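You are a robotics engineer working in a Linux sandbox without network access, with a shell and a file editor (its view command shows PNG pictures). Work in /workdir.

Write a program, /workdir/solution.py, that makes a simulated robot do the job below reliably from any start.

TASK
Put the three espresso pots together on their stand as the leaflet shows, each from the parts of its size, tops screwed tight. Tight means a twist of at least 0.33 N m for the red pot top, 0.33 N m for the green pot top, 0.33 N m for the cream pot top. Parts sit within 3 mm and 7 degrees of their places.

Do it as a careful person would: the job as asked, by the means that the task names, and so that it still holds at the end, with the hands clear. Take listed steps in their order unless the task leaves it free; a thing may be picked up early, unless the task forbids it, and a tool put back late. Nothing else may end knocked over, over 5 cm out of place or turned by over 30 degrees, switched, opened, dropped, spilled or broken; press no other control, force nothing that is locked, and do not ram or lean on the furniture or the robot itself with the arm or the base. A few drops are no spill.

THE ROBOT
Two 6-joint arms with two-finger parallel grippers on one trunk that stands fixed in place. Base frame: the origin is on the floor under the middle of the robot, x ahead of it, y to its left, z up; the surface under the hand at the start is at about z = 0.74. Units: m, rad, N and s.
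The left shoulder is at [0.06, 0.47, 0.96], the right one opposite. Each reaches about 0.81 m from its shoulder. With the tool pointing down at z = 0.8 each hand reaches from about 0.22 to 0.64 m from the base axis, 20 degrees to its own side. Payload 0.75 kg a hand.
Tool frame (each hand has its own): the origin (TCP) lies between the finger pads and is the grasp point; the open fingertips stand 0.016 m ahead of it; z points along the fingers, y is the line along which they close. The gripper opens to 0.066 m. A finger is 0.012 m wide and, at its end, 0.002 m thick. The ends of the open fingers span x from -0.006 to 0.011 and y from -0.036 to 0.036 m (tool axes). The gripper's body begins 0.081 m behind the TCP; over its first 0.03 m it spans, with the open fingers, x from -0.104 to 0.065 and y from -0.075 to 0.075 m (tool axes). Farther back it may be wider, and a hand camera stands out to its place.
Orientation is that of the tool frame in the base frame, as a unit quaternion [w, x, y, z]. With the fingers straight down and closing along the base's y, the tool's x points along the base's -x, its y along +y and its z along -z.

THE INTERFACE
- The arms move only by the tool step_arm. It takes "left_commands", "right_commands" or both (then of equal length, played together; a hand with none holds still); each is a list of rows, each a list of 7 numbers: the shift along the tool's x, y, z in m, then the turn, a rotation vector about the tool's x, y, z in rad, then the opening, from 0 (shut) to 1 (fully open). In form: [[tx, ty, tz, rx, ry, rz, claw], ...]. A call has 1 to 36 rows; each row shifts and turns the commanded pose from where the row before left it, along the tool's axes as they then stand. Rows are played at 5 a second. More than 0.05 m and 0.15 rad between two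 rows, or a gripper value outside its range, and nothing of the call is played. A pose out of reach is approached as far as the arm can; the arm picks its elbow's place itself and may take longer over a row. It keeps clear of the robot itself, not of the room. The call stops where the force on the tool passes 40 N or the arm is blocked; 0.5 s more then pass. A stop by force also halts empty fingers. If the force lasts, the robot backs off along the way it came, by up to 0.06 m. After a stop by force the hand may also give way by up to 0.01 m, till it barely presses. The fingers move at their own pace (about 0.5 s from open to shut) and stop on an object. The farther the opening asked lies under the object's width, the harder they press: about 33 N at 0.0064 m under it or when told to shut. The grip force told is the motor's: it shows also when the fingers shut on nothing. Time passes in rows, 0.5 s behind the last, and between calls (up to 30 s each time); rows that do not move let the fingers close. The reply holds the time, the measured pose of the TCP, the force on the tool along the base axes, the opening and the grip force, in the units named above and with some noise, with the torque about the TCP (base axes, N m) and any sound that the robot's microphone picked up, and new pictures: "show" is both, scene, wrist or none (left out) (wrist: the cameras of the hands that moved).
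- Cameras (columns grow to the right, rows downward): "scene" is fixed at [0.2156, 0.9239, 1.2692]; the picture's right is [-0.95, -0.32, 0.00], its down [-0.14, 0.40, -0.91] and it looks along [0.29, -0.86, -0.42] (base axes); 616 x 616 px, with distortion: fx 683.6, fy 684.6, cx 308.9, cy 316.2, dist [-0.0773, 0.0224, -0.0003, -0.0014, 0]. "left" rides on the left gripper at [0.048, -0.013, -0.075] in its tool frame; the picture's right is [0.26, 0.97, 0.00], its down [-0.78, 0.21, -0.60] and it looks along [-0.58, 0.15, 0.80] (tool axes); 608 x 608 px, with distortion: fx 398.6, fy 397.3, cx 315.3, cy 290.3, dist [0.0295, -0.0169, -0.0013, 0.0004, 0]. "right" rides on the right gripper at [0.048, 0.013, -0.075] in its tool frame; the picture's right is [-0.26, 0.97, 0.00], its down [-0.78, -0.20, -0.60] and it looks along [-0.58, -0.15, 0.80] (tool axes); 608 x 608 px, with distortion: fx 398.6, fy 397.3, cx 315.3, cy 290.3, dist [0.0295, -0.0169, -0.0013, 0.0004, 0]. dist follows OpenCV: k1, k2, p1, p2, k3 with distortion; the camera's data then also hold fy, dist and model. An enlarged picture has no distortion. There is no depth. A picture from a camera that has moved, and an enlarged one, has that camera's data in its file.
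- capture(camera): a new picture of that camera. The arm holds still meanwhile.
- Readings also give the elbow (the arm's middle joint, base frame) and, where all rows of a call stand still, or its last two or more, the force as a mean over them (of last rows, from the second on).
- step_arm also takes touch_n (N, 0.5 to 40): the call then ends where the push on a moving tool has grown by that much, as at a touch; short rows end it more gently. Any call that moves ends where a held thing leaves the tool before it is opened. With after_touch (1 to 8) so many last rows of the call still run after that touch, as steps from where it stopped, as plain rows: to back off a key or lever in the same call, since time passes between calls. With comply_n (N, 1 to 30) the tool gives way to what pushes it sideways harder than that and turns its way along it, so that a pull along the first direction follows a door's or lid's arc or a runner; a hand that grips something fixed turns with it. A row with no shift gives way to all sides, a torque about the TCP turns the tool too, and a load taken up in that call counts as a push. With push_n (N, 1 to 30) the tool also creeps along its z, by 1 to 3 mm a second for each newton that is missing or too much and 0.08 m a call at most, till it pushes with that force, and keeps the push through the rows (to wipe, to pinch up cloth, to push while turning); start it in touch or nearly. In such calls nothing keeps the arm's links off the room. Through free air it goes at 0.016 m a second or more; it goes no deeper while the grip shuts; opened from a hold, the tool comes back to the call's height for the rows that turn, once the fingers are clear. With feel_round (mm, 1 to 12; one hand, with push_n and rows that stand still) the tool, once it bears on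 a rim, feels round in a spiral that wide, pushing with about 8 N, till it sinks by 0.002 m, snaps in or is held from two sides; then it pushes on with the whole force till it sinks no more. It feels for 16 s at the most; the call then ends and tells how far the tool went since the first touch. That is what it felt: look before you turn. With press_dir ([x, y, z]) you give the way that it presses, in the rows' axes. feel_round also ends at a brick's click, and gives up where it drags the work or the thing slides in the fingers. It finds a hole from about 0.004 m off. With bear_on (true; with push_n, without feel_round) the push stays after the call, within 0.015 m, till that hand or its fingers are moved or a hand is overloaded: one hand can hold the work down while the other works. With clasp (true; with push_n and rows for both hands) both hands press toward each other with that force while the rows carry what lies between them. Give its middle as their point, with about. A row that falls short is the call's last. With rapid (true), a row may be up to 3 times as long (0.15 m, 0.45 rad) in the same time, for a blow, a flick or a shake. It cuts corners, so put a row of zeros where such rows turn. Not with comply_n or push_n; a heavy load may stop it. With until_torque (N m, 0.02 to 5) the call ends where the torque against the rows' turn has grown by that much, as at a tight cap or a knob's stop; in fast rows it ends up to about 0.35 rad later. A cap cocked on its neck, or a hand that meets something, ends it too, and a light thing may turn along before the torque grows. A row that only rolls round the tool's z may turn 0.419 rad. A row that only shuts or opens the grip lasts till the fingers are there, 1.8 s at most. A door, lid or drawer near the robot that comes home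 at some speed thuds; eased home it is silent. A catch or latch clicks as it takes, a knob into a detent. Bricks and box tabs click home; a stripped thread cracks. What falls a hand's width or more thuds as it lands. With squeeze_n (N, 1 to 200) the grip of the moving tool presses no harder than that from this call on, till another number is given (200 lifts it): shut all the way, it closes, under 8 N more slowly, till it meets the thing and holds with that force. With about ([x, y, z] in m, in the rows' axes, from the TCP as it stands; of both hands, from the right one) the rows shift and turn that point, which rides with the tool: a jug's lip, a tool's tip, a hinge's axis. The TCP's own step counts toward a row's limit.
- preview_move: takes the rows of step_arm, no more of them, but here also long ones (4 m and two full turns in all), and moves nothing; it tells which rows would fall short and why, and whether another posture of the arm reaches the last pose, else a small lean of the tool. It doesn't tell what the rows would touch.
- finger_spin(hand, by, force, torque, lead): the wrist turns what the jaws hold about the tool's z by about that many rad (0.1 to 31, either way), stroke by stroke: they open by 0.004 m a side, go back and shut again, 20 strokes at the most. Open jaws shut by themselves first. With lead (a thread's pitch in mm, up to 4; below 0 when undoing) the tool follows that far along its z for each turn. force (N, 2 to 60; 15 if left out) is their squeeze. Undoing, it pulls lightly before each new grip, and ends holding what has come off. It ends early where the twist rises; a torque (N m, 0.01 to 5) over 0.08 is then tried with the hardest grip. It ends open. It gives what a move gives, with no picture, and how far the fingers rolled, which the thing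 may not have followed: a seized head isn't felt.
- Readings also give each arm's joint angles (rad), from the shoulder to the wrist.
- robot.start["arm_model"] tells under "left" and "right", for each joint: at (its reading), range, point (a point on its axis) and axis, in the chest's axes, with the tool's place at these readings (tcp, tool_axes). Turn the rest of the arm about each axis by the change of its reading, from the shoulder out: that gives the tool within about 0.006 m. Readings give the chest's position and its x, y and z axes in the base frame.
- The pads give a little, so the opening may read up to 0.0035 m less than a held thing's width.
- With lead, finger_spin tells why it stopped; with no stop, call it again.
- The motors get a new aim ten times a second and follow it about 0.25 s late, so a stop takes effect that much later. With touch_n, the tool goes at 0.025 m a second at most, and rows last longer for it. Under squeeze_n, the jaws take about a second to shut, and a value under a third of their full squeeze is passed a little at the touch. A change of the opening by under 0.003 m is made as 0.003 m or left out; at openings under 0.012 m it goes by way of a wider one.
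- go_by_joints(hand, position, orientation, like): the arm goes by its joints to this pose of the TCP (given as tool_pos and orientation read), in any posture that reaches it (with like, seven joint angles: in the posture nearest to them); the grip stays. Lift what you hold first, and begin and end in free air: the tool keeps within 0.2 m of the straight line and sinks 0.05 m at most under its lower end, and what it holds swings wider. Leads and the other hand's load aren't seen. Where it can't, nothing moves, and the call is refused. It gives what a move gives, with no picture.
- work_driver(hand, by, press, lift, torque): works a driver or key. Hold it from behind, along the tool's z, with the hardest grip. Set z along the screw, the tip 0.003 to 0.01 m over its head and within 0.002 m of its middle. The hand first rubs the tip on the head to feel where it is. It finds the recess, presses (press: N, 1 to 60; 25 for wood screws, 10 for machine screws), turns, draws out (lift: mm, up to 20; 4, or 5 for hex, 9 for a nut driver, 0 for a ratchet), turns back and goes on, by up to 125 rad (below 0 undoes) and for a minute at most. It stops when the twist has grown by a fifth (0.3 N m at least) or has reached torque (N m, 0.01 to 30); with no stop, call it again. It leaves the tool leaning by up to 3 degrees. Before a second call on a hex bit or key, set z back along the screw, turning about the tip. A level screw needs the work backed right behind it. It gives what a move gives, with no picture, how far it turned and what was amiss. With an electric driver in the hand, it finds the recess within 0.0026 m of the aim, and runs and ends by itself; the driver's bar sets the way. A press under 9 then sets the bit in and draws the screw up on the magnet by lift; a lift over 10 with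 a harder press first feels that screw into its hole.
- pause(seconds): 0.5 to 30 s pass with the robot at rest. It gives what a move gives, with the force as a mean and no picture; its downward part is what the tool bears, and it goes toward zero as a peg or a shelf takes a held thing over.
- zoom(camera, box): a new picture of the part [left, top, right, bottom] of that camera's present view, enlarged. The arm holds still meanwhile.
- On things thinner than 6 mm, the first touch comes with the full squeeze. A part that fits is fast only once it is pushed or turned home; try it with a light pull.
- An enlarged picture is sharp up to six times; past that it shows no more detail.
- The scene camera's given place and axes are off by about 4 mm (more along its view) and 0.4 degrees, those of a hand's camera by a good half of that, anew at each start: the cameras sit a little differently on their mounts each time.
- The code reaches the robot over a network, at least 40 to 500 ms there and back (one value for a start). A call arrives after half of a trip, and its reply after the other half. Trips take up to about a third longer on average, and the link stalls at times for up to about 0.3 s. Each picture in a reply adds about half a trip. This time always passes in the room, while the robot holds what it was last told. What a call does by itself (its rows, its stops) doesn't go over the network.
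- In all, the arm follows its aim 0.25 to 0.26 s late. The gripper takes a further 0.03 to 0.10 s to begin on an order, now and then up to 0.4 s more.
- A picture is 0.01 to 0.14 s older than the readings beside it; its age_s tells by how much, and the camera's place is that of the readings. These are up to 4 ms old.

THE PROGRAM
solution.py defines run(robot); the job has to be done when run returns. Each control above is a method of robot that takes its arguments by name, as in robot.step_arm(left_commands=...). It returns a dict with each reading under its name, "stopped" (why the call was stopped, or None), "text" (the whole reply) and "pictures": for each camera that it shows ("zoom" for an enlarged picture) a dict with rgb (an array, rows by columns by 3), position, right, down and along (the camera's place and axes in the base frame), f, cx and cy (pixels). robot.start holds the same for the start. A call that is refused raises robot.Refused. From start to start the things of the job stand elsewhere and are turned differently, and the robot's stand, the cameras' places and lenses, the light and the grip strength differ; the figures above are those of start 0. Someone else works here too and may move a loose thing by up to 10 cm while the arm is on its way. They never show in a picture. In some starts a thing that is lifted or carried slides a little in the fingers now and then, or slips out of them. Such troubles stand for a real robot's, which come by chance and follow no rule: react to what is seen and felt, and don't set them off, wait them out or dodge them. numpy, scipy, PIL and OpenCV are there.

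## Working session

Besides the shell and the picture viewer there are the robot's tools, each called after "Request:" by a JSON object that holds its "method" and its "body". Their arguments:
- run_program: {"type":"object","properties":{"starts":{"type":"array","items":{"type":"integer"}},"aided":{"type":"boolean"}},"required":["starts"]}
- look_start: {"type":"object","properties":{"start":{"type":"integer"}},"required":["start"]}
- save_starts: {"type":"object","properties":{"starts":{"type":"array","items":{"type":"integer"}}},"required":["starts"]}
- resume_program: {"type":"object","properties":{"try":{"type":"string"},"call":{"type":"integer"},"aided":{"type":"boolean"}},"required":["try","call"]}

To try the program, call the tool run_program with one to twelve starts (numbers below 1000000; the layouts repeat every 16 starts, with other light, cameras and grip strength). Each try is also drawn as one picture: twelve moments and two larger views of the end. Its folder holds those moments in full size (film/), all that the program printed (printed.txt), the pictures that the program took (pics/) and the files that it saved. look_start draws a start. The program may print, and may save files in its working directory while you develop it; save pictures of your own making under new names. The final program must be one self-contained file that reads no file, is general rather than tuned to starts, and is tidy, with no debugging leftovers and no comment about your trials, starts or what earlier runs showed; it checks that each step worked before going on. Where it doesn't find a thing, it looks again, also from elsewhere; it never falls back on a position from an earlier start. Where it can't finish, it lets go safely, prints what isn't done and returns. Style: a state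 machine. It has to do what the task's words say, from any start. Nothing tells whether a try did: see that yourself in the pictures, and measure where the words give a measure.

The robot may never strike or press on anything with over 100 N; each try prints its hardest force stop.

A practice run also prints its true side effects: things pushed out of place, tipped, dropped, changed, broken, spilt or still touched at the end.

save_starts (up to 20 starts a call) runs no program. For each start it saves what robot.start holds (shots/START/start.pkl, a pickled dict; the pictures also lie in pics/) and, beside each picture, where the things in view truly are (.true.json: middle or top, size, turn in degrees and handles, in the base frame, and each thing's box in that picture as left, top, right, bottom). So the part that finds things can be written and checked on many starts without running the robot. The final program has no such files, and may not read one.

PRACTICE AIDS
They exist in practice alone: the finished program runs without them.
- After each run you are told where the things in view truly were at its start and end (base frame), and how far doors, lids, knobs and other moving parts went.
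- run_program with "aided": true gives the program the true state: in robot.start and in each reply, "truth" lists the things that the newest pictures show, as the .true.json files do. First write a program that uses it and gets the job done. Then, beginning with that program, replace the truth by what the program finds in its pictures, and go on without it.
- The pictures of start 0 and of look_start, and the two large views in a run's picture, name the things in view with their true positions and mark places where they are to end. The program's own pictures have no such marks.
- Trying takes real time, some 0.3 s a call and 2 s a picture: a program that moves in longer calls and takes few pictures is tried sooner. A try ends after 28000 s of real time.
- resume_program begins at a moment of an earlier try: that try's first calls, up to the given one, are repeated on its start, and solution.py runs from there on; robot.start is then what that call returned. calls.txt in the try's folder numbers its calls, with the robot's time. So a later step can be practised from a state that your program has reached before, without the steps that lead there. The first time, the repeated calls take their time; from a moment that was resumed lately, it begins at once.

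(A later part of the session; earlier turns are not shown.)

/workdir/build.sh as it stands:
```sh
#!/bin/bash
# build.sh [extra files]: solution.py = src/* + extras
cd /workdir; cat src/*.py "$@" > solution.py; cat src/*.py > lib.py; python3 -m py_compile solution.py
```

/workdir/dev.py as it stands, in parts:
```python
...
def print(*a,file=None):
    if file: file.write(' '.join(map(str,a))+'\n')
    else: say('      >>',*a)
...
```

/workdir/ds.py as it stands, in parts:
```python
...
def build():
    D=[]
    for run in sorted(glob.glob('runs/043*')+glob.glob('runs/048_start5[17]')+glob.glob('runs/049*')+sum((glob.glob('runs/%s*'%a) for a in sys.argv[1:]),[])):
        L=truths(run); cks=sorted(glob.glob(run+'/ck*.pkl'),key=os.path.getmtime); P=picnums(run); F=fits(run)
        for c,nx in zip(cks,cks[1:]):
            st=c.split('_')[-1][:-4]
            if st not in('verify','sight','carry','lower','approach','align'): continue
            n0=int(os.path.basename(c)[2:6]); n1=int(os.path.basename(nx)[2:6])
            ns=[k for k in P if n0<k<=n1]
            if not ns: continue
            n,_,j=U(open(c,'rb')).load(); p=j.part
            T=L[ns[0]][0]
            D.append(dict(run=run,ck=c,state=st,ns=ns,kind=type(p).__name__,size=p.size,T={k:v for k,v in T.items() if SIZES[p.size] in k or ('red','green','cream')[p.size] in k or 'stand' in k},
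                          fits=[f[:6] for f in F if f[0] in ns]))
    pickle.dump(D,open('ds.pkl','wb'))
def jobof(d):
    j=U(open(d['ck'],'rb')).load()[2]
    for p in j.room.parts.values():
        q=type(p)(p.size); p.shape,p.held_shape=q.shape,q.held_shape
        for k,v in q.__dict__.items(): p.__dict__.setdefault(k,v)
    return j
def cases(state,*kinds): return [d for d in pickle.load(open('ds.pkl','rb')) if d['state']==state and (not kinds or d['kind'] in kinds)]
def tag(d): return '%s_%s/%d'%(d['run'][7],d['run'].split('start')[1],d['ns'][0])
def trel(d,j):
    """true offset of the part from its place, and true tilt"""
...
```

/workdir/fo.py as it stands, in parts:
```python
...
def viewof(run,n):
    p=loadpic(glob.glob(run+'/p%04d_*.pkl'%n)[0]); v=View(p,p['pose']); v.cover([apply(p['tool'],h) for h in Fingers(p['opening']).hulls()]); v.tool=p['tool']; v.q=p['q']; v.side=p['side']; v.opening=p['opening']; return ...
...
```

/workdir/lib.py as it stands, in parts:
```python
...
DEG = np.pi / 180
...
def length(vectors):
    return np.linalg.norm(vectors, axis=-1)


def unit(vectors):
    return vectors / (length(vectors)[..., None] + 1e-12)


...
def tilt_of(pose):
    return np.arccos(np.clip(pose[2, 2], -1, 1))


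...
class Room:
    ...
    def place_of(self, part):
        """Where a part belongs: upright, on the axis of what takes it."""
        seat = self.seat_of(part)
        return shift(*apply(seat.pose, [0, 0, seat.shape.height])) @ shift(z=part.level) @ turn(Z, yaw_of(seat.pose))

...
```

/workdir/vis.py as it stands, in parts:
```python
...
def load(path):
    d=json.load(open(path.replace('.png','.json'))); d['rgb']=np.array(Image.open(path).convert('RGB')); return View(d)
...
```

```bash
cd /workdir; cat pl.py; echo ------; cat pl2.py; echo -----; cat ck.py; echo ----; cat dv.py; echo ----; cat ed.py; echo; cat sec.py; ls runs | tr '\n' ' '; df -h /workdir | tail -1
```

```text
"""placement statistics"""
from ck import *
import json,re
NAME={'Gasket':'gasket','Disc':'filter disc','Basket':'coffee basket','Boiler':'pot boiler'}
def truths(run):
    T={};out={}
    for l in open(run+'/log.jsonl'):
        d=json.loads(l)
        for t in d.get('truth') or []:
            if 'centre' in t: T[t['name']]=(np.array(t['centre']),t.get('tilt',0) or 0,d['n'],t.get('yaw'))
        out[d['n']]=(dict(T),d)
    return out
def events(run):
    L=truths(run); cks=sorted(glob.glob(run+'/ck*.pkl'),key=os.path.getmtime)
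    for i,c in enumerate(cks):
        if c.endswith('_verify.pkl') and cks[i-1].endswith('_lower.pkl'):
            try: n0,_,j0=U(open(cks[i-1],'rb')).load(); n,_,j=U(open(c,'rb')).load()
            except Exception as e: print(e); continue
            yield L,n0,j0,n,j
if __name__=='__main__':
  rows=[]
  for run in sorted(sum((glob.glob('runs/%s*'%a) for a in sys.argv[1:]),[])):
    for L,n0,j0,n,j in events(run):
        p=j.part; k=type(p).__name__
        if k not in('Gasket','Disc','Basket'): continue
        nm='%s %s'%(SIZES[p.size],NAME[k]); sn='%s %s'%(SIZES[p.size],NAME[p.RESTS_ON.__name__])
        T,d=L[n-2]; T2=L[n+2][0]
        if nm not in T or sn not in T: continue
        seat=j.room.seat_of(p); ref=T[sn][0]+[0,0,seat.shape.height/2+p.level+p.shape.height/2]
        pitch=np.arccos(-j.way.grasp[2,2]); tool=j.hand.pose()
        ay=tool[:3,Y]*[1,1,0]; ay=unit(ay); ax=np.cross([0,0,1],ay); 
        if ax@tool[:3,X]>0: ax=-ax
        ax0=unit(j.hand.frames(j.hand.q)[0][:3,X])
        e=(T[nm][0]-ref)*1e3; e2=(T2[nm][0]-ref)*1e3
        lp=j.hand.load_pose; tip=apply(inverse(lp),Fingers(j0.hand.opening).points())[:,Z].min()*1e3
        dg=(lp@j.way.grasp); off=(lp-inverse(j.way.grasp))[:3,3]*1e3; rot=between(inverse(j.way.grasp),lp)[3:]/DEG
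        rows.append((k,run[5:],n,p.size,p.setbacks,j.hand.side,pitch,e@ax,e@ay,e[2],T[nm][1],e2@ax,e2@ay,e2[2],T2[nm][1],tip,off,rot,j0.hand.opening*1e3-p.width*1e3))
  pickle.dump(rows,open('pl.pkl','wb'))
------
import pickle,numpy as np,sys
R=pickle.load(open('/workdir/pl.pkl','rb'))
for r in sorted([r for r in R if r[0]==sys.argv[1]],key=lambda r:r[6]):
    ok=r[13]<1.6 and r[14]<=1
    print(r[1][2:3]+'_'+r[1][9:],r[2],'s%d b%d %s p%.2f'%(r[3],r[4],r[5][0],r[6]),'rel %4.1f %4.1f %4.1f t%d'%r[7:11],'> %4.1f %4.1f %4.1f t%d'%r[11:15],*(['gap %.1f'%(r[9]-.7-3+r[15])] if r[0]=='Disc' else [np.round(r[16]).astype(int).tolist(),np.round(r[17]).astype(int).tolist(),'%.1f'%r[18]]),'' if ok else 'XX')
-----
from fo import *
class U(pickle.Unpickler):
    def persistent_load(s,i): return None if i=='robot' else np.zeros((608,608,3),np.uint8) if i=='blank' else globals()[i[4:]]
    def find_class(s,m,n): return globals()[n] if n in globals() and not m.startswith('numpy') else super().find_class(m,n)
def loadck(run,pat,k=0):
    return U(open(sorted(glob.glob(run+'/ck'+pat+'.pkl'))[k],'rb')).load()
def picnums(run): return sorted(int(p.split('/p')[-1][:4]) for p in glob.glob(run+'/p[0-9][0-9][0-9][0-9]_*.pkl'))
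def surveyviews(run,count=20):
    n=loadck(run,'*_survey')[0]
    return [viewof(run,k) for k in [k for k in picnums(run) if k>n][:count]]
def mm(v): return np.round(np.asarray(v)*1e3,1).tolist()
----
from lib import *
import pickle,json,glob,os,sys
from PIL import Image
np.set_printoptions(precision=3,suppress=True,linewidth=200)
def oldpic(path):
    d=json.load(open(path.replace('.png','.json'))); d['rgb']=np.array(Image.open(path).convert('RGB')); return d
def loadpic(f):
    d=pickle.load(open(f,'rb')); d['rgb']=cv2.imdecode(np.frombuffer(d['rgb'],np.uint8),1)[...,::-1].copy(); return d
def drawo(o,pose=None,im=None,k=1,col=(255,0,0)):
    v=o.view
    if im is None: im=cv2.resize(v.rgb,None,fx=k,fy=k,interpolation=cv2.INTER_CUBIC)
    px=o.pixels if pose is None else v.project(apply(pose,o.local))
    m=o.misses(pose) if pose is not None else o.offsets
    for u,s,e in zip((px+.5)*k-.5,o.strengths,m):
        cv2.circle(im,(int(u[0]*16),int(u[1]*16)),12,(0,0,255) if (s>2 and abs(e)<1.2) else col,-1,cv2.LINE_AA,4)
    return im
def sheet(ims,cols,size=None,out='v/a.png',labels=None):
    if size: ims=[cv2.resize(i,(size,int(size*i.shape[0]/i.shape[1])),interpolation=cv2.INTER_AREA if size<i.shape[1] else cv2.INTER_CUBIC) for i in ims]
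    h=max(i.shape[0] for i in ims);w=max(i.shape[1] for i in ims);R=(len(ims)+cols-1)//cols
    M=np.zeros((h*R,w*cols,3),np.uint8)
    for k,i in enumerate(ims):
        M[k//cols*h:k//cols*h+i.shape[0],k%cols*w:k%cols*w+i.shape[1]]=i
        if labels is not None:
            cv2.putText(M,str(labels[k]),(k%cols*w+3,k//cols*h+13),0,.45,(0,0,0),3);cv2.putText(M,str(labels[k]),(k%cols*w+3,k//cols*h+13),0,.45,(255,255,0))
    Image.fromarray(M).save(out)
class R0: start=pickle.load(open('/workdir/shots/0/start.pkl','rb'))
----
def sub(path,*pairs):
    s=open('/workdir/'+path).read()
    for a,b in zip(pairs[::2],pairs[1::2]):
        assert s.count(a)==1,(s.count(a),a)
        s=s.replace(a,b)
    open('/workdir/'+path,'w').write(s)
def swap(path,start,end,new):
    s=open('/workdir/'+path).read(); assert s.count(start)==1,(s.count(start),start)
    i=s.index(start); j=s.index(end,i+1) if end else len(s)
    open('/workdir/'+path,'w').write(s[:i]+new+s[j:])

"""sec.py RUN word... : sections of dev.txt for the parts named"""
import sys,re
run=sys.argv[1]; on=False
for l in open('runs/%s/dev.txt'%run):
    if '==' in l: on=any(w in l for w in sys.argv[2:])
    if on and not re.match(r'\d+   (take|carry|lower|verify|recover)$',l.strip('\n')) and '!!' not in l: print(l.rstrip()[:150].replace('      ','  '))
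002_start0 003_start0 004_start0 005_start1 005_start2 005_start3 006_start0 006_start1 007_start0 007_start2 007_start5 008_start13 009_start13 010_start0 011_start0 012_start0 013_start0 014_start0 015_start0 016_start0 017_start0 018_start0 019_start0 020_start0 021_start0 022_start0 023_start0 024_start0 025_start0 026_start0 027_start0 028_start0 029_start0 030_start0 031_start0 032_start0 033_start0 034_start0 035_start0 036_start0 037_start16 037_start17 037_start18 037_start19 037_start20 037_start21 037_start22 037_start23 038_start0 038_start1 038_start2 038_start3 038_start4 038_start5 038_start6 038_start7 039_start10 039_start11 039_start12 039_start13 039_start14 039_start15 039_start8 039_start9 040_start0 041_start0 042_start0 043_start0 043_start33 043_start34 043_start35 043_start36 043_start37 043_start38 043_start39 043_start40 043_start41 043_start42 043_start43 044_start35 045_start35 046_start38 047_start38 048_start51 048_start52 048_start53 048_start54 048_start55 048_start56 048_start57 048_start58 048_start59 048_start60 048_start62 048_start63 049_start68 049_start69 049_start70 049_start71 049_start72 049_start73 049_start74 049_start75 049_start76 049_start77 049_start78 049_start79 /dev/vda        252G   10G   72G  13% /
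```

```bash
cd /workdir; cat fo.py; sed -i "s#        L=truths(run); cks=sorted(glob.glob(run+'/ck\*.pkl'),key=os.path.getmtime); P=picnums(run); F=fits(run)#        if not os.path.exists(run+'/fits.pkl'): continue\n&#" ds.py; ./build.sh dev.py; time python3 ds.py; python3 - <<'E'
from ds import *
import collections
print(collections.Counter((d['state'],d['kind']) for d in pickle.load(open('ds.pkl','rb'))))
E
```

```text
"""fo.py RUN n n n ... : pictures with the logged fits drawn in"""
from dv import *
def fits(run):
    out=[]
    with open(run+'/fits.pkl','rb') as f:
        while True:
            try: out.append(pickle.load(f))
            except EOFError: return out
def viewof(run,n):
    p=loadpic(glob.glob(run+'/p%04d_*.pkl'%n)[0]); v=View(p,p['pose']); v.cover([apply(p['tool'],h) for h in Fingers(p['opening']).hulls()]); v.tool=p['tool']; v.q=p['q']; v.side=p['side']; v.opening=p['opening']; return v
def runof(a): return glob.glob('runs/%s*'%a)[0] if not os.path.isdir('runs/'+a) else 'runs/'+a
def overlay(run,n,F):
    v=viewof(run,n); im=v.rgb.copy()
    for (m,kind,nm,before,pose,sup,loc) in F:
        if m==n and len(loc[0]):
            for u in v.project(apply(pose,loc[0])): cv2.circle(im,(int(u[0]*16),int(u[1]*16)),22,(255,0,255) if kind=='seat_fit' else (0,90,255),-1,cv2.LINE_AA,4)
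    return im
if __name__=='__main__':
    ims=[];lab=[]
    for a in sys.argv[1:]:
        if '_' in a: run=runof(a); F=fits(run); continue
        a=str(min(int(p.split('/p')[-1][:4]) for p in glob.glob(run+'/p[0-9][0-9][0-9][0-9]_*.pkl') if int(p.split('/p')[-1][:4])>=int(a)))
        ims.append(overlay(run,int(a),F)); lab.append(run[5:]+' '+a)
    n=len(ims); c=2 if n<=2 else 3 if n<=6 else 4 if n<=12 else 5
    sheet(ims,c,min(608,1500//c),labels=lab)
Counter({('approach', 'Basket'): 126, ('carry', 'Top'): 119, ('lower', 'Boiler'): 107, ('carry', 'Basket'): 105, ('approach', 'Boiler'): 104, ('carry', 'Boiler'): 96, ('verify', 'Boiler'): 92, ('verify', 'Gasket'): 91, ('carry', 'Gasket'): 88, ('lower', 'Basket'): 85, ('approach', 'Gasket'): 83, ('approach', 'Top'): 81, ('carry', 'Disc'): 77, ('verify', 'Disc'): 77, ('lower', 'Disc'): 75, ('verify', 'Basket'): 73, ('lower', 'Gasket'): 73, ('approach', 'Disc'): 73, ('lower', 'Top'): 67, ('approach', 'Lid'): 63, ('lower', 'Lid'): 55, ('carry', 'Lid'): 52, ('verify', 'Lid'): 48, ('verify', 'Top'): 47, ('sight', 'Top'): 45, ('align', 'Top'): 14, ('align', 'Boiler'): 12, ('align', 'Lid'): 7, ('align', 'Basket'): 5, ('align', 'Disc'): 5, ('align', 'Gasket'): 3})
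real	0m6.074s
user	0m4.160s
sys	0m0.239s
```

```bash
cd /workdir; cat > v1.py <<'E'
from ds import *
for kind in sys.argv[1:]:
  for d in cases('verify',kind):
    j=jobof(d); e,t=trel(d,j); p=j.part
    if e is None: print(tag(d),'?'); continue
    v=viewof(d['run'],d['ns'][0]); place=j.room.place_of(p)
    f=[f for f in d['fits'] if f[1]=='placed_fit'][0]; m=(f[4]-place)[:3,3]*1e3
    el=np.arcsin(unit(v.eye-place[:3,3])[2])/DEG
    good=length(e[:2])<3 and e[2]<1.6 and t<=2
    said=f[5]>p.LEAST-.05 and length(m[:2])<p.OFF_CENTRE and m[2]<2 and tilt_of(f[4])<2.7*DEG
    print(tag(d),'s%d'%p.size,'el%2.0f d%.2f'%(el,length(v.eye-place[:3,3])),'T %5.1f %5.1f t%-3d'%(length(e[:2]),e[2],t),'F %5.1f %5.1f t%.1f sup %.2f'%(length(m[:2]),m[2],tilt_of(f[4])/DEG,f[5]),'' if good==said else 'FALSE+' if said else 'false-','' if good else 'bad')
E
python3 v1.py Gasket
```

```text
3_0/329 s0 el58 d0.13 T   1.0   0.8 t0   F   0.8  -0.1 t0.0 sup 0.82  
3_0/348 s1 el62 d0.14 T   1.0   0.7 t0   F   0.1  -0.3 t0.0 sup 0.82  
3_33/291 s0 el31 d0.14 T   1.0   0.8 t0   F   0.6   0.7 t0.2 sup 0.71  
3_33/319 s1 el52 d0.14 T   0.0   0.7 t0   F   1.1   0.0 t0.0 sup 0.70  
3_33/353 s2 el50 d0.14 T   2.2   2.7 t4   F   0.5   1.7 t3.5 sup 0.67  bad
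3_33/367 s2 el54 d0.14 T   1.0   0.7 t0   F   0.7   0.5 t0.0 sup 0.69  
3_34/291 s0 el63 d0.14 T   3.2   2.8 t6   F   1.3   1.7 t5.1 sup 0.79  bad
3_34/299 s0 el56 d0.13 T   0.0   0.8 t0   F   0.5   0.1 t0.0 sup 0.76  
3_34/324 s1 el57 d0.14 T   3.2   2.7 t5   F   2.9   1.5 t5.6 sup 0.71  bad
3_34/337 s1 el53 d0.13 T   1.0   1.7 t3   F   0.8   0.7 t4.7 sup 0.64  bad
3_34/353 s1 el49 d0.12 T   1.0   0.7 t0   F   2.7  -0.1 t0.0 sup 0.71  
3_34/384 s2 el33 d0.12 T   1.4   1.7 t3   F   0.6   1.0 t2.4 sup 0.63 FALSE+ bad
3_35/421 s0 el50 d0.13 T   0.0   0.8 t0   F   1.0   0.6 t0.3 sup 0.76  
3_35/449 s1 el47 d0.13 T   0.0   1.7 t3   F   0.4   1.3 t2.8 sup 0.65  bad
3_35/461 s1 el39 d0.12 T   1.0   0.7 t0   F   1.2  -0.0 t0.0 sup 0.58  
3_35/491 s2 el52 d0.14 T   2.8   2.7 t4   F   1.2   1.9 t3.4 sup 0.66  bad
3_35/503 s2 el48 d0.12 T   0.0   0.7 t0   F   1.1  -0.1 t0.0 sup 0.58  
3_36/444 s0 el68 d0.14 T   0.0   0.8 t0   F   0.8  -0.0 t0.0 sup 0.70  
3_36/460 s1 el54 d0.14 T   0.0   0.7 t0   F   0.5   0.0 t0.0 sup 0.78  
3_37/343 s0 el39 d0.14 T   1.0   0.8 t0   F   0.1   0.2 t0.0 sup 0.62  
3_37/370 s2 el35 d0.14 T   1.0   1.7 t2   F   0.7   2.0 t2.4 sup 0.62 FALSE+ bad
3_38/404 s0 el41 d0.13 T   1.0   0.8 t0   F   0.3  -0.2 t0.0 sup 0.41  
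3_38/446 s1 el42 d0.13 T   1.0   0.7 t0   F   0.7  -0.0 t0.0 sup 0.51  
3_38/475 s2 el49 d0.15 T   2.2   1.7 t3   F   1.7   1.3 t2.9 sup 0.62  bad
3_38/483 s2 el44 d0.12 T   1.0   0.7 t0   F   1.9   0.2 t0.0 sup 0.58  
3_41/773 s0 el62 d0.13 T   1.0   0.8 t0   F   0.5   0.6 t0.0 sup 0.78  
3_42/458 s0 el55 d0.13 T   0.0   0.8 t0   F   0.4   0.0 t0.0 sup 0.77  
3_42/488 s1 el61 d0.14 T   1.4   0.7 t0   F   0.7   0.0 t0.0 sup 0.76  
8_51/304 s0 el43 d0.15 T   1.0   1.8 t4   F   0.4   3.1 t3.4 sup 0.69  bad
8_51/316 s0 el38 d0.11 T   1.0   0.8 t0   F   3.4   1.0 t0.7 sup 0.62 false- 
8_51/324 s0 el36 d0.12 T   1.0   0.8 t0   F   2.6   0.3 t0.0 sup 0.69  
8_51/449 s2 el50 d0.15 T   1.0   6.7 t8   F   2.6   2.5 t6.0 sup 0.42  bad
8_51/462 s2 el49 d0.14 T   0.0   6.7 t7   F   4.2   1.4 t2.1 sup 0.37  bad
8_51/474 s2 el47 d0.14 T   4.5   6.7 t8   F   4.7   2.1 t6.4 sup 0.38  bad
8_57/396 s1 el47 d0.13 T   0.0   0.7 t0   F   0.5   0.1 t0.0 sup 0.71  
8_57/439 s2 el37 d0.17 T   1.0   1.7 t3   F   2.1   1.7 t1.7 sup 0.50 FALSE+ bad
9_68/310 s0 el57 d0.15 T   2.2   2.8 t5   F   1.0   2.9 t4.7 sup 0.78  bad
9_68/324 s0 el54 d0.15 T   0.0   0.8 t0   F   1.2   1.5 t0.2 sup 0.67  
9_68/343 s1 el54 d0.14 T   1.0   0.7 t0   F   1.3   0.5 t0.0 sup 0.66  
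9_68/362 s2 el50 d0.14 T   1.0   1.7 t2   F   0.1   2.2 t2.4 sup 0.67  bad
9_68/370 s2 el46 d0.12 T   1.0   0.7 t0   F   1.7   1.4 t1.8 sup 0.61  
9_69/351 s0 el34 d0.14 T   0.0   1.8 t3   F   2.3   2.2 t3.9 sup 0.64  bad
9_69/364 s0 el25 d0.13 T   0.0   0.8 t0   F   1.3   0.6 t0.0 sup 0.62  
9_69/390 s1 el56 d0.14 T   1.4   1.7 t3   F   0.7   2.0 t2.9 sup 0.61  bad
9_69/400 s1 el55 d0.12 T   1.0   1.7 t3   F   1.0   2.2 t2.2 sup 0.64  bad
9_69/410 s1 el40 d0.16 T   1.4   0.7 t0   F   1.8   0.3 t0.0 sup 0.66  
9_69/436 s2 el34 d0.15 T   2.2   2.7 t3   F   0.7   2.7 t3.6 sup 0.65  bad
9_69/450 s2 el32 d0.12 T   0.0   0.7 t0   F   1.2   0.6 t0.5 sup 0.40 false- 
9_69/476 s2 el60 d0.28 T  26.4 -52.3 t145 F   4.0  -0.2 t0.8 sup 0.41  bad
9_70/326 s0 el40 d0.14 T   2.0   2.8 t5   F   0.5   2.8 t5.1 sup 0.62  bad
9_70/338 s0 el26 d0.13 T   1.0   0.8 t0   F   2.4   0.8 t0.0 sup 0.61  
9_70/387 s1 el34 d0.15 T   7.1   1.7 t9   F   6.0   2.2 t7.6 sup 0.50  bad
9_70/395 s1 el26 d0.14 T   6.3   1.7 t10  F   2.7   1.1 t5.4 sup 0.34  bad
9_70/447 s2 el50 d0.17 T   0.0   1.7 t3   F   2.7   1.6 t2.3 sup 0.77 FALSE+ bad
9_71/371 s0 el61 d0.13 T   1.0   0.8 t0   F   1.0   0.6 t0.0 sup 0.68  
9_71/394 s1 el36 d0.15 T   0.0   0.7 t0   F   0.3   0.5 t0.0 sup 0.59  
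9_71/442 s2 el33 d0.16 T   2.2   2.7 t3   F   0.5   2.3 t3.2 sup 0.60  bad
9_71/452 s2 el34 d0.13 T   1.0   0.7 t0   F   0.8   0.4 t0.0 sup 0.71  
9_72/295 s0 el66 d0.14 T   2.8   2.8 t5   F   0.5   3.7 t4.7 sup 0.65  bad
9_72/303 s0 el59 d0.14 T   1.0   0.8 t0   F   0.9   2.7 t0.4 sup 0.80 false- 
9_72/316 s0 el58 d0.15 T   1.0   0.8 t0   F   0.3   0.7 t0.0 sup 0.68  
9_72/336 s1 el54 d0.14 T   0.0   0.7 t0   F   0.5   0.8 t0.0 sup 0.76  
9_72/356 s2 el54 d0.14 T   1.0   0.7 t0   F   0.3   0.2 t0.0 sup 0.76  
9_73/337 s0 el58 d0.14 T   1.0   0.8 t0   F   0.9   0.7 t0.0 sup 0.59  
9_73/389 s1 el43 d0.15 T   2.2   2.7 t4   F   0.4   2.8 t4.0 sup 0.63  bad
9_73/400 s1 el30 d0.14 T   1.4   0.7 t0   F   5.4   1.7 t3.2 sup 0.47 false- 
9_73/409 s1 el29 d0.13 T   1.0   0.7 t0   F   2.5   0.5 t0.0 sup 0.62  
9_73/452 s2 el37 d0.15 T   1.0   1.7 t3   F   0.1   2.1 t2.7 sup 0.59  bad
9_73/461 s2 el28 d0.13 T   0.0   0.7 t0   F   0.2   0.5 t0.0 sup 0.65  
9_74/269 s0 el53 d0.14 T   1.0   0.8 t0   F   0.4   0.5 t0.0 sup 0.73  
9_74/289 s1 el66 d0.15 T   0.0   0.7 t0   F   1.5   0.9 t0.0 sup 0.76  
9_74/306 s2 el42 d0.16 T   0.0   0.7 t0   F   0.3   2.2 t0.3 sup 0.69 false- 
9_74/316 s2 el36 d0.14 T   0.0   0.7 t0   F   0.4   0.9 t0.0 sup 0.59  
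9_75/419 s1 el33 d0.16 T   1.0   1.7 t3   F   0.4   2.3 t3.1 sup 0.68  bad
9_75/427 s1 el30 d0.12 T   1.4   0.7 t0   F   0.1   0.3 t0.0 sup 0.62  
9_76/329 s0 el49 d0.14 T   1.0   0.8 t0   F   1.2   1.1 t0.3 sup 0.72  
9_76/352 s1 el65 d0.17 T   1.0   0.7 t0   F   0.5   0.7 t0.0 sup 0.70  
9_76/374 s2 el39 d0.16 T   1.4   0.7 t0   F   0.8   1.4 t0.4 sup 0.76  
9_77/271 s0 el40 d0.14 T   8.1   1.8 t14  F   3.8   0.1 t5.5 sup 0.37  bad
9_77/298 s0 el77 d0.28 T  17.7  -6.2 t56  F   2.5   1.9 t3.2 sup 0.45  bad
9_77/313 s0 el58 d0.13 T  12.1  -0.3 t29  F   3.4   0.3 t0.0 sup 0.43  bad
9_77/327 s0 el54 d0.13 T  12.0  -0.3 t30  F   4.4  -2.3 t1.0 sup 0.50  bad
9_77/349 s1 el53 d0.15 T   1.0   0.7 t0   F   0.3   0.3 t0.0 sup 0.79  
9_77/376 s2 el31 d0.16 T   1.4   0.7 t0   F   1.5   1.0 t0.0 sup 0.69  
9_78/258 s0 el57 d0.14 T   1.0   0.8 t0   F   0.6   0.1 t0.0 sup 0.75  
9_78/281 s1 el68 d0.17 T   1.4   0.7 t0   F   1.2   0.5 t0.0 sup 0.79  
9_78/303 s2 el45 d0.15 T   1.0   0.7 t0   F   0.5   0.5 t0.0 sup 0.71  
9_79/256 s0 el57 d0.15 T   1.0   1.8 t4   F   0.6   2.5 t4.0 sup 0.72  bad
9_79/269 s0 el61 d0.13 T   0.0   0.8 t0   F   0.5   0.6 t0.0 sup 0.74  
9_79/288 s1 el47 d0.14 T   1.0   2.7 t4   F   0.8   2.6 t3.8 sup 0.64  bad
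9_79/300 s1 el42 d0.13 T   0.0   0.7 t0   F   1.6   0.9 t0.0 sup 0.66  
```

```bash
cd /workdir; python3 v1.py Disc | grep -E "bad|alse|ALSE|\?"; echo; python3 v1.py Basket | grep -E "bad|alse|ALSE|\?"; echo;  python3 v1.py Boiler Top Lid | grep -E "bad|alse|ALSE|\?"
```

```text
3_0/371 s0 el55 d0.13 T   9.4   4.0 t4   F   4.5   2.1 t4.4 sup 0.46  bad
3_33/392 s0 el28 d0.12 T   2.8   3.0 t4   F   0.3   2.2 t4.1 sup 0.74  bad
3_33/404 s0 el30 d0.12 T   2.8   3.0 t4   F   1.2   1.7 t3.6 sup 0.76  bad
3_33/446 s1 el45 d0.13 T   5.0   4.0 t3   F   5.0   3.1 t2.7 sup 0.79  bad
3_34/438 s1 el45 d0.16 T   2.2   3.0 t6   F   1.2   2.4 t5.6 sup 0.79  bad
3_34/451 s1 el48 d0.12 T   2.0   3.0 t3   F   2.2   1.6 t3.2 sup 0.81  bad
3_34/487 s2 el39 d0.14 T   2.0   2.0 t1   F   0.8   1.4 t2.3 sup 0.63 FALSE+ bad
3_35/570 s1 el45 d0.13 T  13.3   4.0 t3   F   4.6  -0.9 t1.8 sup 0.34  bad
3_35/616 s2 el55 d0.13 T   3.6   2.0 t2   F   2.0   1.8 t1.1 sup 0.75 FALSE+ bad
3_36/482 s0 el59 d0.15 T   1.0   1.0 t0   F   2.9   3.1 t4.2 sup 0.76 false- 
3_36/516 s1 el56 d0.13 T   1.0   1.0 t0   F   1.5   1.3 t4.3 sup 0.74 false- 
3_38/509 s0 el42 d0.12 T   4.1   3.0 t3   F   3.3   2.5 t4.4 sup 0.77  bad
3_38/585 s1 el38 d0.14 T   1.4   3.0 t4   F   2.5   2.1 t4.3 sup 0.79  bad
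3_42/509 s0 el53 d0.13 T   2.8   4.0 t3   F   2.7   2.6 t3.3 sup 0.83  bad
3_42/518 s0 el50 d0.12 T   2.0   3.0 t5   F   0.3   1.8 t4.8 sup 0.82  bad
9_68/395 s0 el54 d0.14 T   2.2   3.0 t5   F   2.5   3.2 t4.7 sup 0.84  bad
9_69/589 s1 el50 d0.12 T  66.3 -44.0 t44  F   3.5  -0.4 t0.0 sup 0.66  bad
9_69/604 s1 el63 d0.13 T  65.8 -46.0 t38  F   3.4   0.4 t2.4 sup 0.59  bad
9_70/597 s2 el47 d0.14 T   1.4   2.0 t2   F   1.0   2.8 t2.3 sup 0.79  bad
9_71/503 s0 el59 d0.14 T   3.6   3.0 t4   F   4.7   2.9 t2.6 sup 0.71  bad
9_71/512 s0 el49 d0.12 T   3.2   2.0 t4   F   5.7   2.8 t3.4 sup 0.56  bad
9_71/523 s0 el55 d0.13 T   1.0   1.0 t0   F   4.4   1.6 t0.2 sup 0.82 false- 
9_71/550 s1 el37 d0.12 T   2.2   3.0 t4   F   2.4   3.0 t4.2 sup 0.78  bad
9_71/657 s0 el62 d0.16 T   1.0   1.0 t0   F   0.8   3.1 t1.3 sup 0.72 false- 
9_72/433 s2 el49 d0.14 T   4.1   4.0 t2   F   3.8   3.9 t1.6 sup 0.81  bad
9_72/492 s2 el44 d0.15 T   2.2   3.0 t180 F   0.5   1.0 t0.0 sup 0.82 FALSE+ bad
9_76/423 s1 el55 d0.13 T  43.3 -37.0 t68  F   1.4  -0.9 t1.8 sup 0.68 FALSE+ bad
9_78/320 s0 el56 d0.13 T   5.7   3.0 t5   F   4.2   2.8 t5.6 sup 0.71  bad

3_35/301 s1 el58 d0.16 T   4.2  10.5 t19  F   7.5   1.9 t5.1 sup 0.24  bad
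3_39/331 s1 el46 d0.17 T   4.2  10.5 t21  F   0.2   0.2 t0.0 sup 0.28  bad
3_39/495 s2 el41 d0.17 T   5.8  10.5 t19  F   6.5   2.7 t5.6 sup 0.23  bad
3_40/413 s2 el51 d0.18 T   5.0  10.5 t18  F   6.5   2.1 t4.0 sup 0.27  bad
3_41/316 s1 el53 d0.17 T   5.0  11.5 t23  F   7.7   1.4 t4.2 sup 0.31  bad
3_41/555 s2 el49 d0.17 T   5.7  10.5 t18  F   9.2   2.0 t5.5 sup 0.27  bad
3_42/326 s2 el59 d0.19 T   5.1   9.5 t16  F   8.6   1.4 t5.1 sup 0.30  bad
9_69/248 s1 el41 d0.16 T   3.2   9.5 t16  F   8.7   2.5 t6.5 sup 0.28  bad
9_75/206 s0 el67 d0.17 T   3.2  10.5 t21  F  10.8  11.7 t20.8 sup 0.74  bad
9_75/231 s0 el54 d0.16 T   3.0  10.5 t22  F  10.8  12.6 t18.3 sup 0.35  bad
9_75/233 s0 el73 d0.31 T   3.0  10.5 t22  F  11.2  13.7 t19.8 sup 0.37  bad
9_76/215 s0 el54 d0.17 T   4.0  10.5 t23  F  11.2  12.9 t22.7 sup 0.78  bad

3_35/137 s1 el50 d0.20 T   1.0   2.0 t3   F   2.2   2.0 t3.1 sup 0.51  bad
3_35/203 s2 el47 d0.21 T   1.0   2.0 t3   F   2.0   3.2 t3.2 sup 0.44  bad
3_36/183 s2 el52 d0.21 T   1.3   2.0 t3   F   1.6   2.8 t3.8 sup 0.45  bad
3_36/212 s2 el58 d0.20 T   0.8   2.0 t4   F   2.0   4.1 t4.5 sup 0.47  bad
3_38/131 s0 el44 d0.19 T   3.0   3.0 t6   F   3.7   3.7 t5.4 sup 0.38  bad
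3_38/163 s0 el41 d0.19 T   1.9   2.0 t5   F   2.1   3.2 t5.3 sup 0.40  bad
3_39/110 s0 el62 d0.18 T   0.6   0.0 t0   F   1.3   2.1 t1.4 sup 0.49 false- 
3_39/135 s0 el64 d0.18 T   0.5   1.0 t3   F   1.4   2.7 t3.2 sup 0.48  bad
3_39/193 s1 el43 d0.19 T   0.7   2.0 t3   F   2.8   3.5 t3.5 sup 0.52  bad
3_40/196 s2 el57 d0.20 T   1.5   2.0 t2   F   0.8   3.0 t3.2 sup 0.50  bad
3_41/201 s2 el45 d0.20 T   0.2   2.0 t3   F   2.6   2.5 t2.2 sup 0.48  bad
3_42/104 s0 el58 d0.17 T   1.4   0.0 t0   F   2.3   3.7 t4.7 sup 0.36 false- 
3_42/200 s2 el48 d0.21 T   1.0   2.0 t3   F   1.9   2.9 t3.5 sup 0.38  bad
8_57/154 s1 el42 d0.21 T   0.4   2.0 t3   F   0.1   3.4 t3.1 sup 0.52  bad
8_57/181 s1 el45 d0.20 T   0.4   2.0 t4   F   1.9   3.1 t4.3 sup 0.41  bad
9_71/103 s0 el60 d0.18 T   0.9   0.0 t0   F   1.2   2.1 t1.0 sup 0.47 false- 
9_71/167 s1 el39 d0.21 T   5.5   4.0 t6   F   5.1   2.7 t6.0 sup 0.42  bad
3_0/539 s1 el39 d0.21 T   9.5  -0.0 t0   F   0.7   0.8 t0.1 sup 0.79 FALSE+ bad
3_33/536 ?
3_33/672 ?
3_33/779 ?
3_34/520 ?
3_34/643 ?
3_34/815 ?
3_35/645 ?
3_35/1063 ?
3_36/698 ?
3_37/454 ?
3_37/577 ?
3_38/691 ?
3_38/1041 ?
3_42/581 ?
8_51/797 s0 el52 d0.23 T   8.9  -0.0 t0   F   2.0   0.1 t0.1 sup 0.75 FALSE+ bad
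8_57/538 ?
8_57/740 ?
9_68/481 ?
9_68/649 ?
9_68/824 ?
9_69/696 ?
9_70/652 ?
9_70/855 ?
9_71/700 s0 el65 d0.22 T 431.3 -51.0 t14  F   1.4   1.4 t0.1 sup 0.78 FALSE+ bad
9_71/832 ?
9_71/1020 ?
9_72/552 ?
9_72/693 ?
9_72/873 ?
9_73/649 ?
9_73/683 ?
9_73/856 ?
9_74/458 ?
9_74/669 ?
9_74/798 ?
9_76/502 ?
9_76/677 ?
9_76/720 ?
9_76/895 ?
9_77/531 ?
9_77/666 ?
9_78/407 s0 el52 d0.23 T   9.4  -0.0 t0   F   0.8   0.5 t0.1 sup 0.73 FALSE+ bad
9_78/594 s1 el63 d0.24 T   8.5  -0.0 t0   F   1.6   0.7 t0.1 sup 0.83 FALSE+ bad
9_78/723 s2 el52 d0.21 T   9.1  -0.0 t0   F   0.5   0.8 t0.2 sup 0.69 FALSE+ bad
9_79/461 ?
9_79/589 ?
3_0/636 s1 el70 d0.15 T   8.5   0.0 t0   F   0.8  -0.3 t0.0 sup 0.58 FALSE+ bad
3_33/893 ?
3_33/917 ?
3_33/952 ?
3_33/978 ?
3_34/964 ?
3_34/999 ?
3_34/1031 ?
3_34/1063 ?
3_35/1253 ?
3_36/856 ?
3_37/791 ?
3_37/828 ?
3_38/1383 ?
3_38/1436 ?
3_42/834 ?
8_51/1019 s0 el41 d0.17 T   9.5   3.0 t7   F   0.7  -0.8 t1.0 sup 0.33  bad
8_57/912 ?
8_57/969 ?
8_57/971 ?
9_68/984 ?
9_68/1020 ?
9_68/1049 ?
9_69/791 ?
9_70/1032 ?
9_70/1067 ?
9_70/1096 ?
9_71/1202 s0 el60 d0.18 T 429.9  46.0 t0   F   0.4  -0.1 t0.0 sup 0.64 FALSE+ bad
9_71/1230 ?
9_71/1292 ?
9_72/1276 ?
9_72/1299 ?
9_73/1168 ?
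9_73/1193 ?
9_73/1247 ?
9_74/961 ?
9_74/995 ?
9_74/1024 ?
9_76/1009 ?
9_76/1035 ?
9_76/1061 ?
9_77/848 ?
9_77/874 ?
9_78/889 s0 el55 d0.16 T   8.6   0.0 t0   F   0.2  -0.1 t0.0 sup 0.71 FALSE+ bad
9_78/921 s1 el65 d0.19 T  10.6   0.0 t0   F   1.2  -0.2 t0.0 sup 0.75 FALSE+ bad
9_78/969 s2 el40 d0.18 T   9.8   0.0 t0   F   1.2  -0.4 t0.0 sup 0.68 FALSE+ bad
9_79/779 ?
9_79/802 ?
```

```bash
cd /workdir; cat > h1.py <<'E'
from ds import *
def helds(*kinds):
    for d in cases('carry',*kinds)+cases('lower',*kinds):
        for f in d['fits']:
            if f[1]=='held_fit': yield d,f
if __name__=='__main__':
  for kind in('Boiler','Basket','Gasket','Disc','Top','Lid'):
    H=list(helds(kind)); s=np.array([f[5] for d,f in H])
    print(kind,len(H),np.round(np.percentile(s,[0,5,10,25,50,75,100]),2))
    lim=dict(Boiler=.35,Basket=.45,Gasket=.5,Disc=.5,Top=.35,Lid=.4)[kind]
    print('   ',*['%s_%s/%d%s:%.2f'%(d['run'][7],d['run'].split('start')[1],f[0],d['state'][0],f[5]) for d,f in sorted(H,key=lambda h:(h[0]['run'],h[1][0])) if f[5]<lim])
E
python3 h1.py
```

```text
Boiler 203 [0.3  0.46 0.47 0.5  0.54 0.56 0.63]
    3_36/111c:0.30
Basket 190 [0.24 0.33 0.43 0.52 0.61 0.68 0.77]
    3_33/246l:0.42 3_35/312c:0.38 3_35/315l:0.44 3_36/356c:0.41 3_36/359l:0.43 3_37/308c:0.43 3_37/311l:0.40 9_69/238c:0.45 9_69/241l:0.41 9_69/265c:0.24 9_69/270c:0.27 9_69/273l:0.26 9_72/211l:0.43 9_72/258c:0.41 9_73/206c:0.39 9_73/209l:0.44 9_75/196c:0.29 9_75/199l:0.29 9_75/222c:0.27 9_75/225l:0.27 9_76/205c:0.34 9_76/208l:0.36 9_76/229c:0.28 9_76/232l:0.32 9_76/246l:0.31
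Gasket 161 [0.11 0.22 0.31 0.45 0.7  0.76 0.82]
    3_34/367c:0.33 3_34/370l:0.31 3_35/432c:0.48 3_35/435l:0.48 3_37/335c:0.38 3_37/338l:0.40 3_37/359c:0.37 3_37/362l:0.45 3_38/387c:0.38 3_38/436c:0.44 8_57/431c:0.40 9_69/341c:0.33 9_69/344l:0.42 9_69/487c:0.27 9_69/493c:0.33 9_69/499c:0.34 9_69/505c:0.39 9_69/511c:0.42 9_69/517c:0.42 9_69/519l:0.42 9_70/377c:0.37 9_70/380l:0.35 9_71/386c:0.43 9_73/351c:0.28 9_73/354l:0.47 9_73/368l:0.46 9_75/406c:0.47 9_75/409l:0.45 9_76/366c:0.49 9_76/369l:0.50 9_77/259c:0.31 9_77/262l:0.37 9_77/365c:0.44 9_77/368l:0.44 9_77/393c:0.17 9_77/398c:0.20 9_77/403c:0.11 9_77/408c:0.35 9_77/410l:0.46 9_79/313c:0.28 9_79/316l:0.29 9_79/327c:0.14 9_79/332c:0.20 9_79/337c:0.23 9_79/342c:0.20 9_79/347c:0.22 9_79/352c:0.21 9_79/357c:0.23 9_79/362c:0.24 9_79/367c:0.22
Disc 152 [0.56 0.68 0.7  0.75 0.77 0.79 0.83]
   
Top 186 [0.22 0.29 0.33 0.63 0.71 0.75 0.83]
    3_0/516c:0.34 3_38/1288c:0.32 3_38/1294c:0.26 3_38/1300c:0.29 3_38/1306c:0.30 3_38/1312c:0.31 3_38/1318c:0.29 9_73/623c:0.23 9_73/628c:0.24 9_73/633c:0.25 9_73/635l:0.31 9_75/510c:0.22 9_75/515c:0.29 9_75/520c:0.35 9_75/522l:0.31 9_75/542c:0.33 9_75/552c:0.33 9_75/557c:0.29 9_75/564c:0.32 9_75/573l:0.26 9_75/584l:0.28 9_75/598l:0.27 9_76/644c:0.35 9_78/551c:0.30
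Lid 107 [0.42 0.47 0.53 0.56 0.61 0.65 0.75]
   
```

```bash
cd /workdir; python3 fo.py 043_start34 367 043_start37 335 359 043_start38 387 049_start69 341 487 519 049_start70 377 049_start73 351 368 049_start77 259 365 393 408 049_start79 313 327 367 049_start76 366 048_start57 431 043_start35 432
```

```text
(no output)
```

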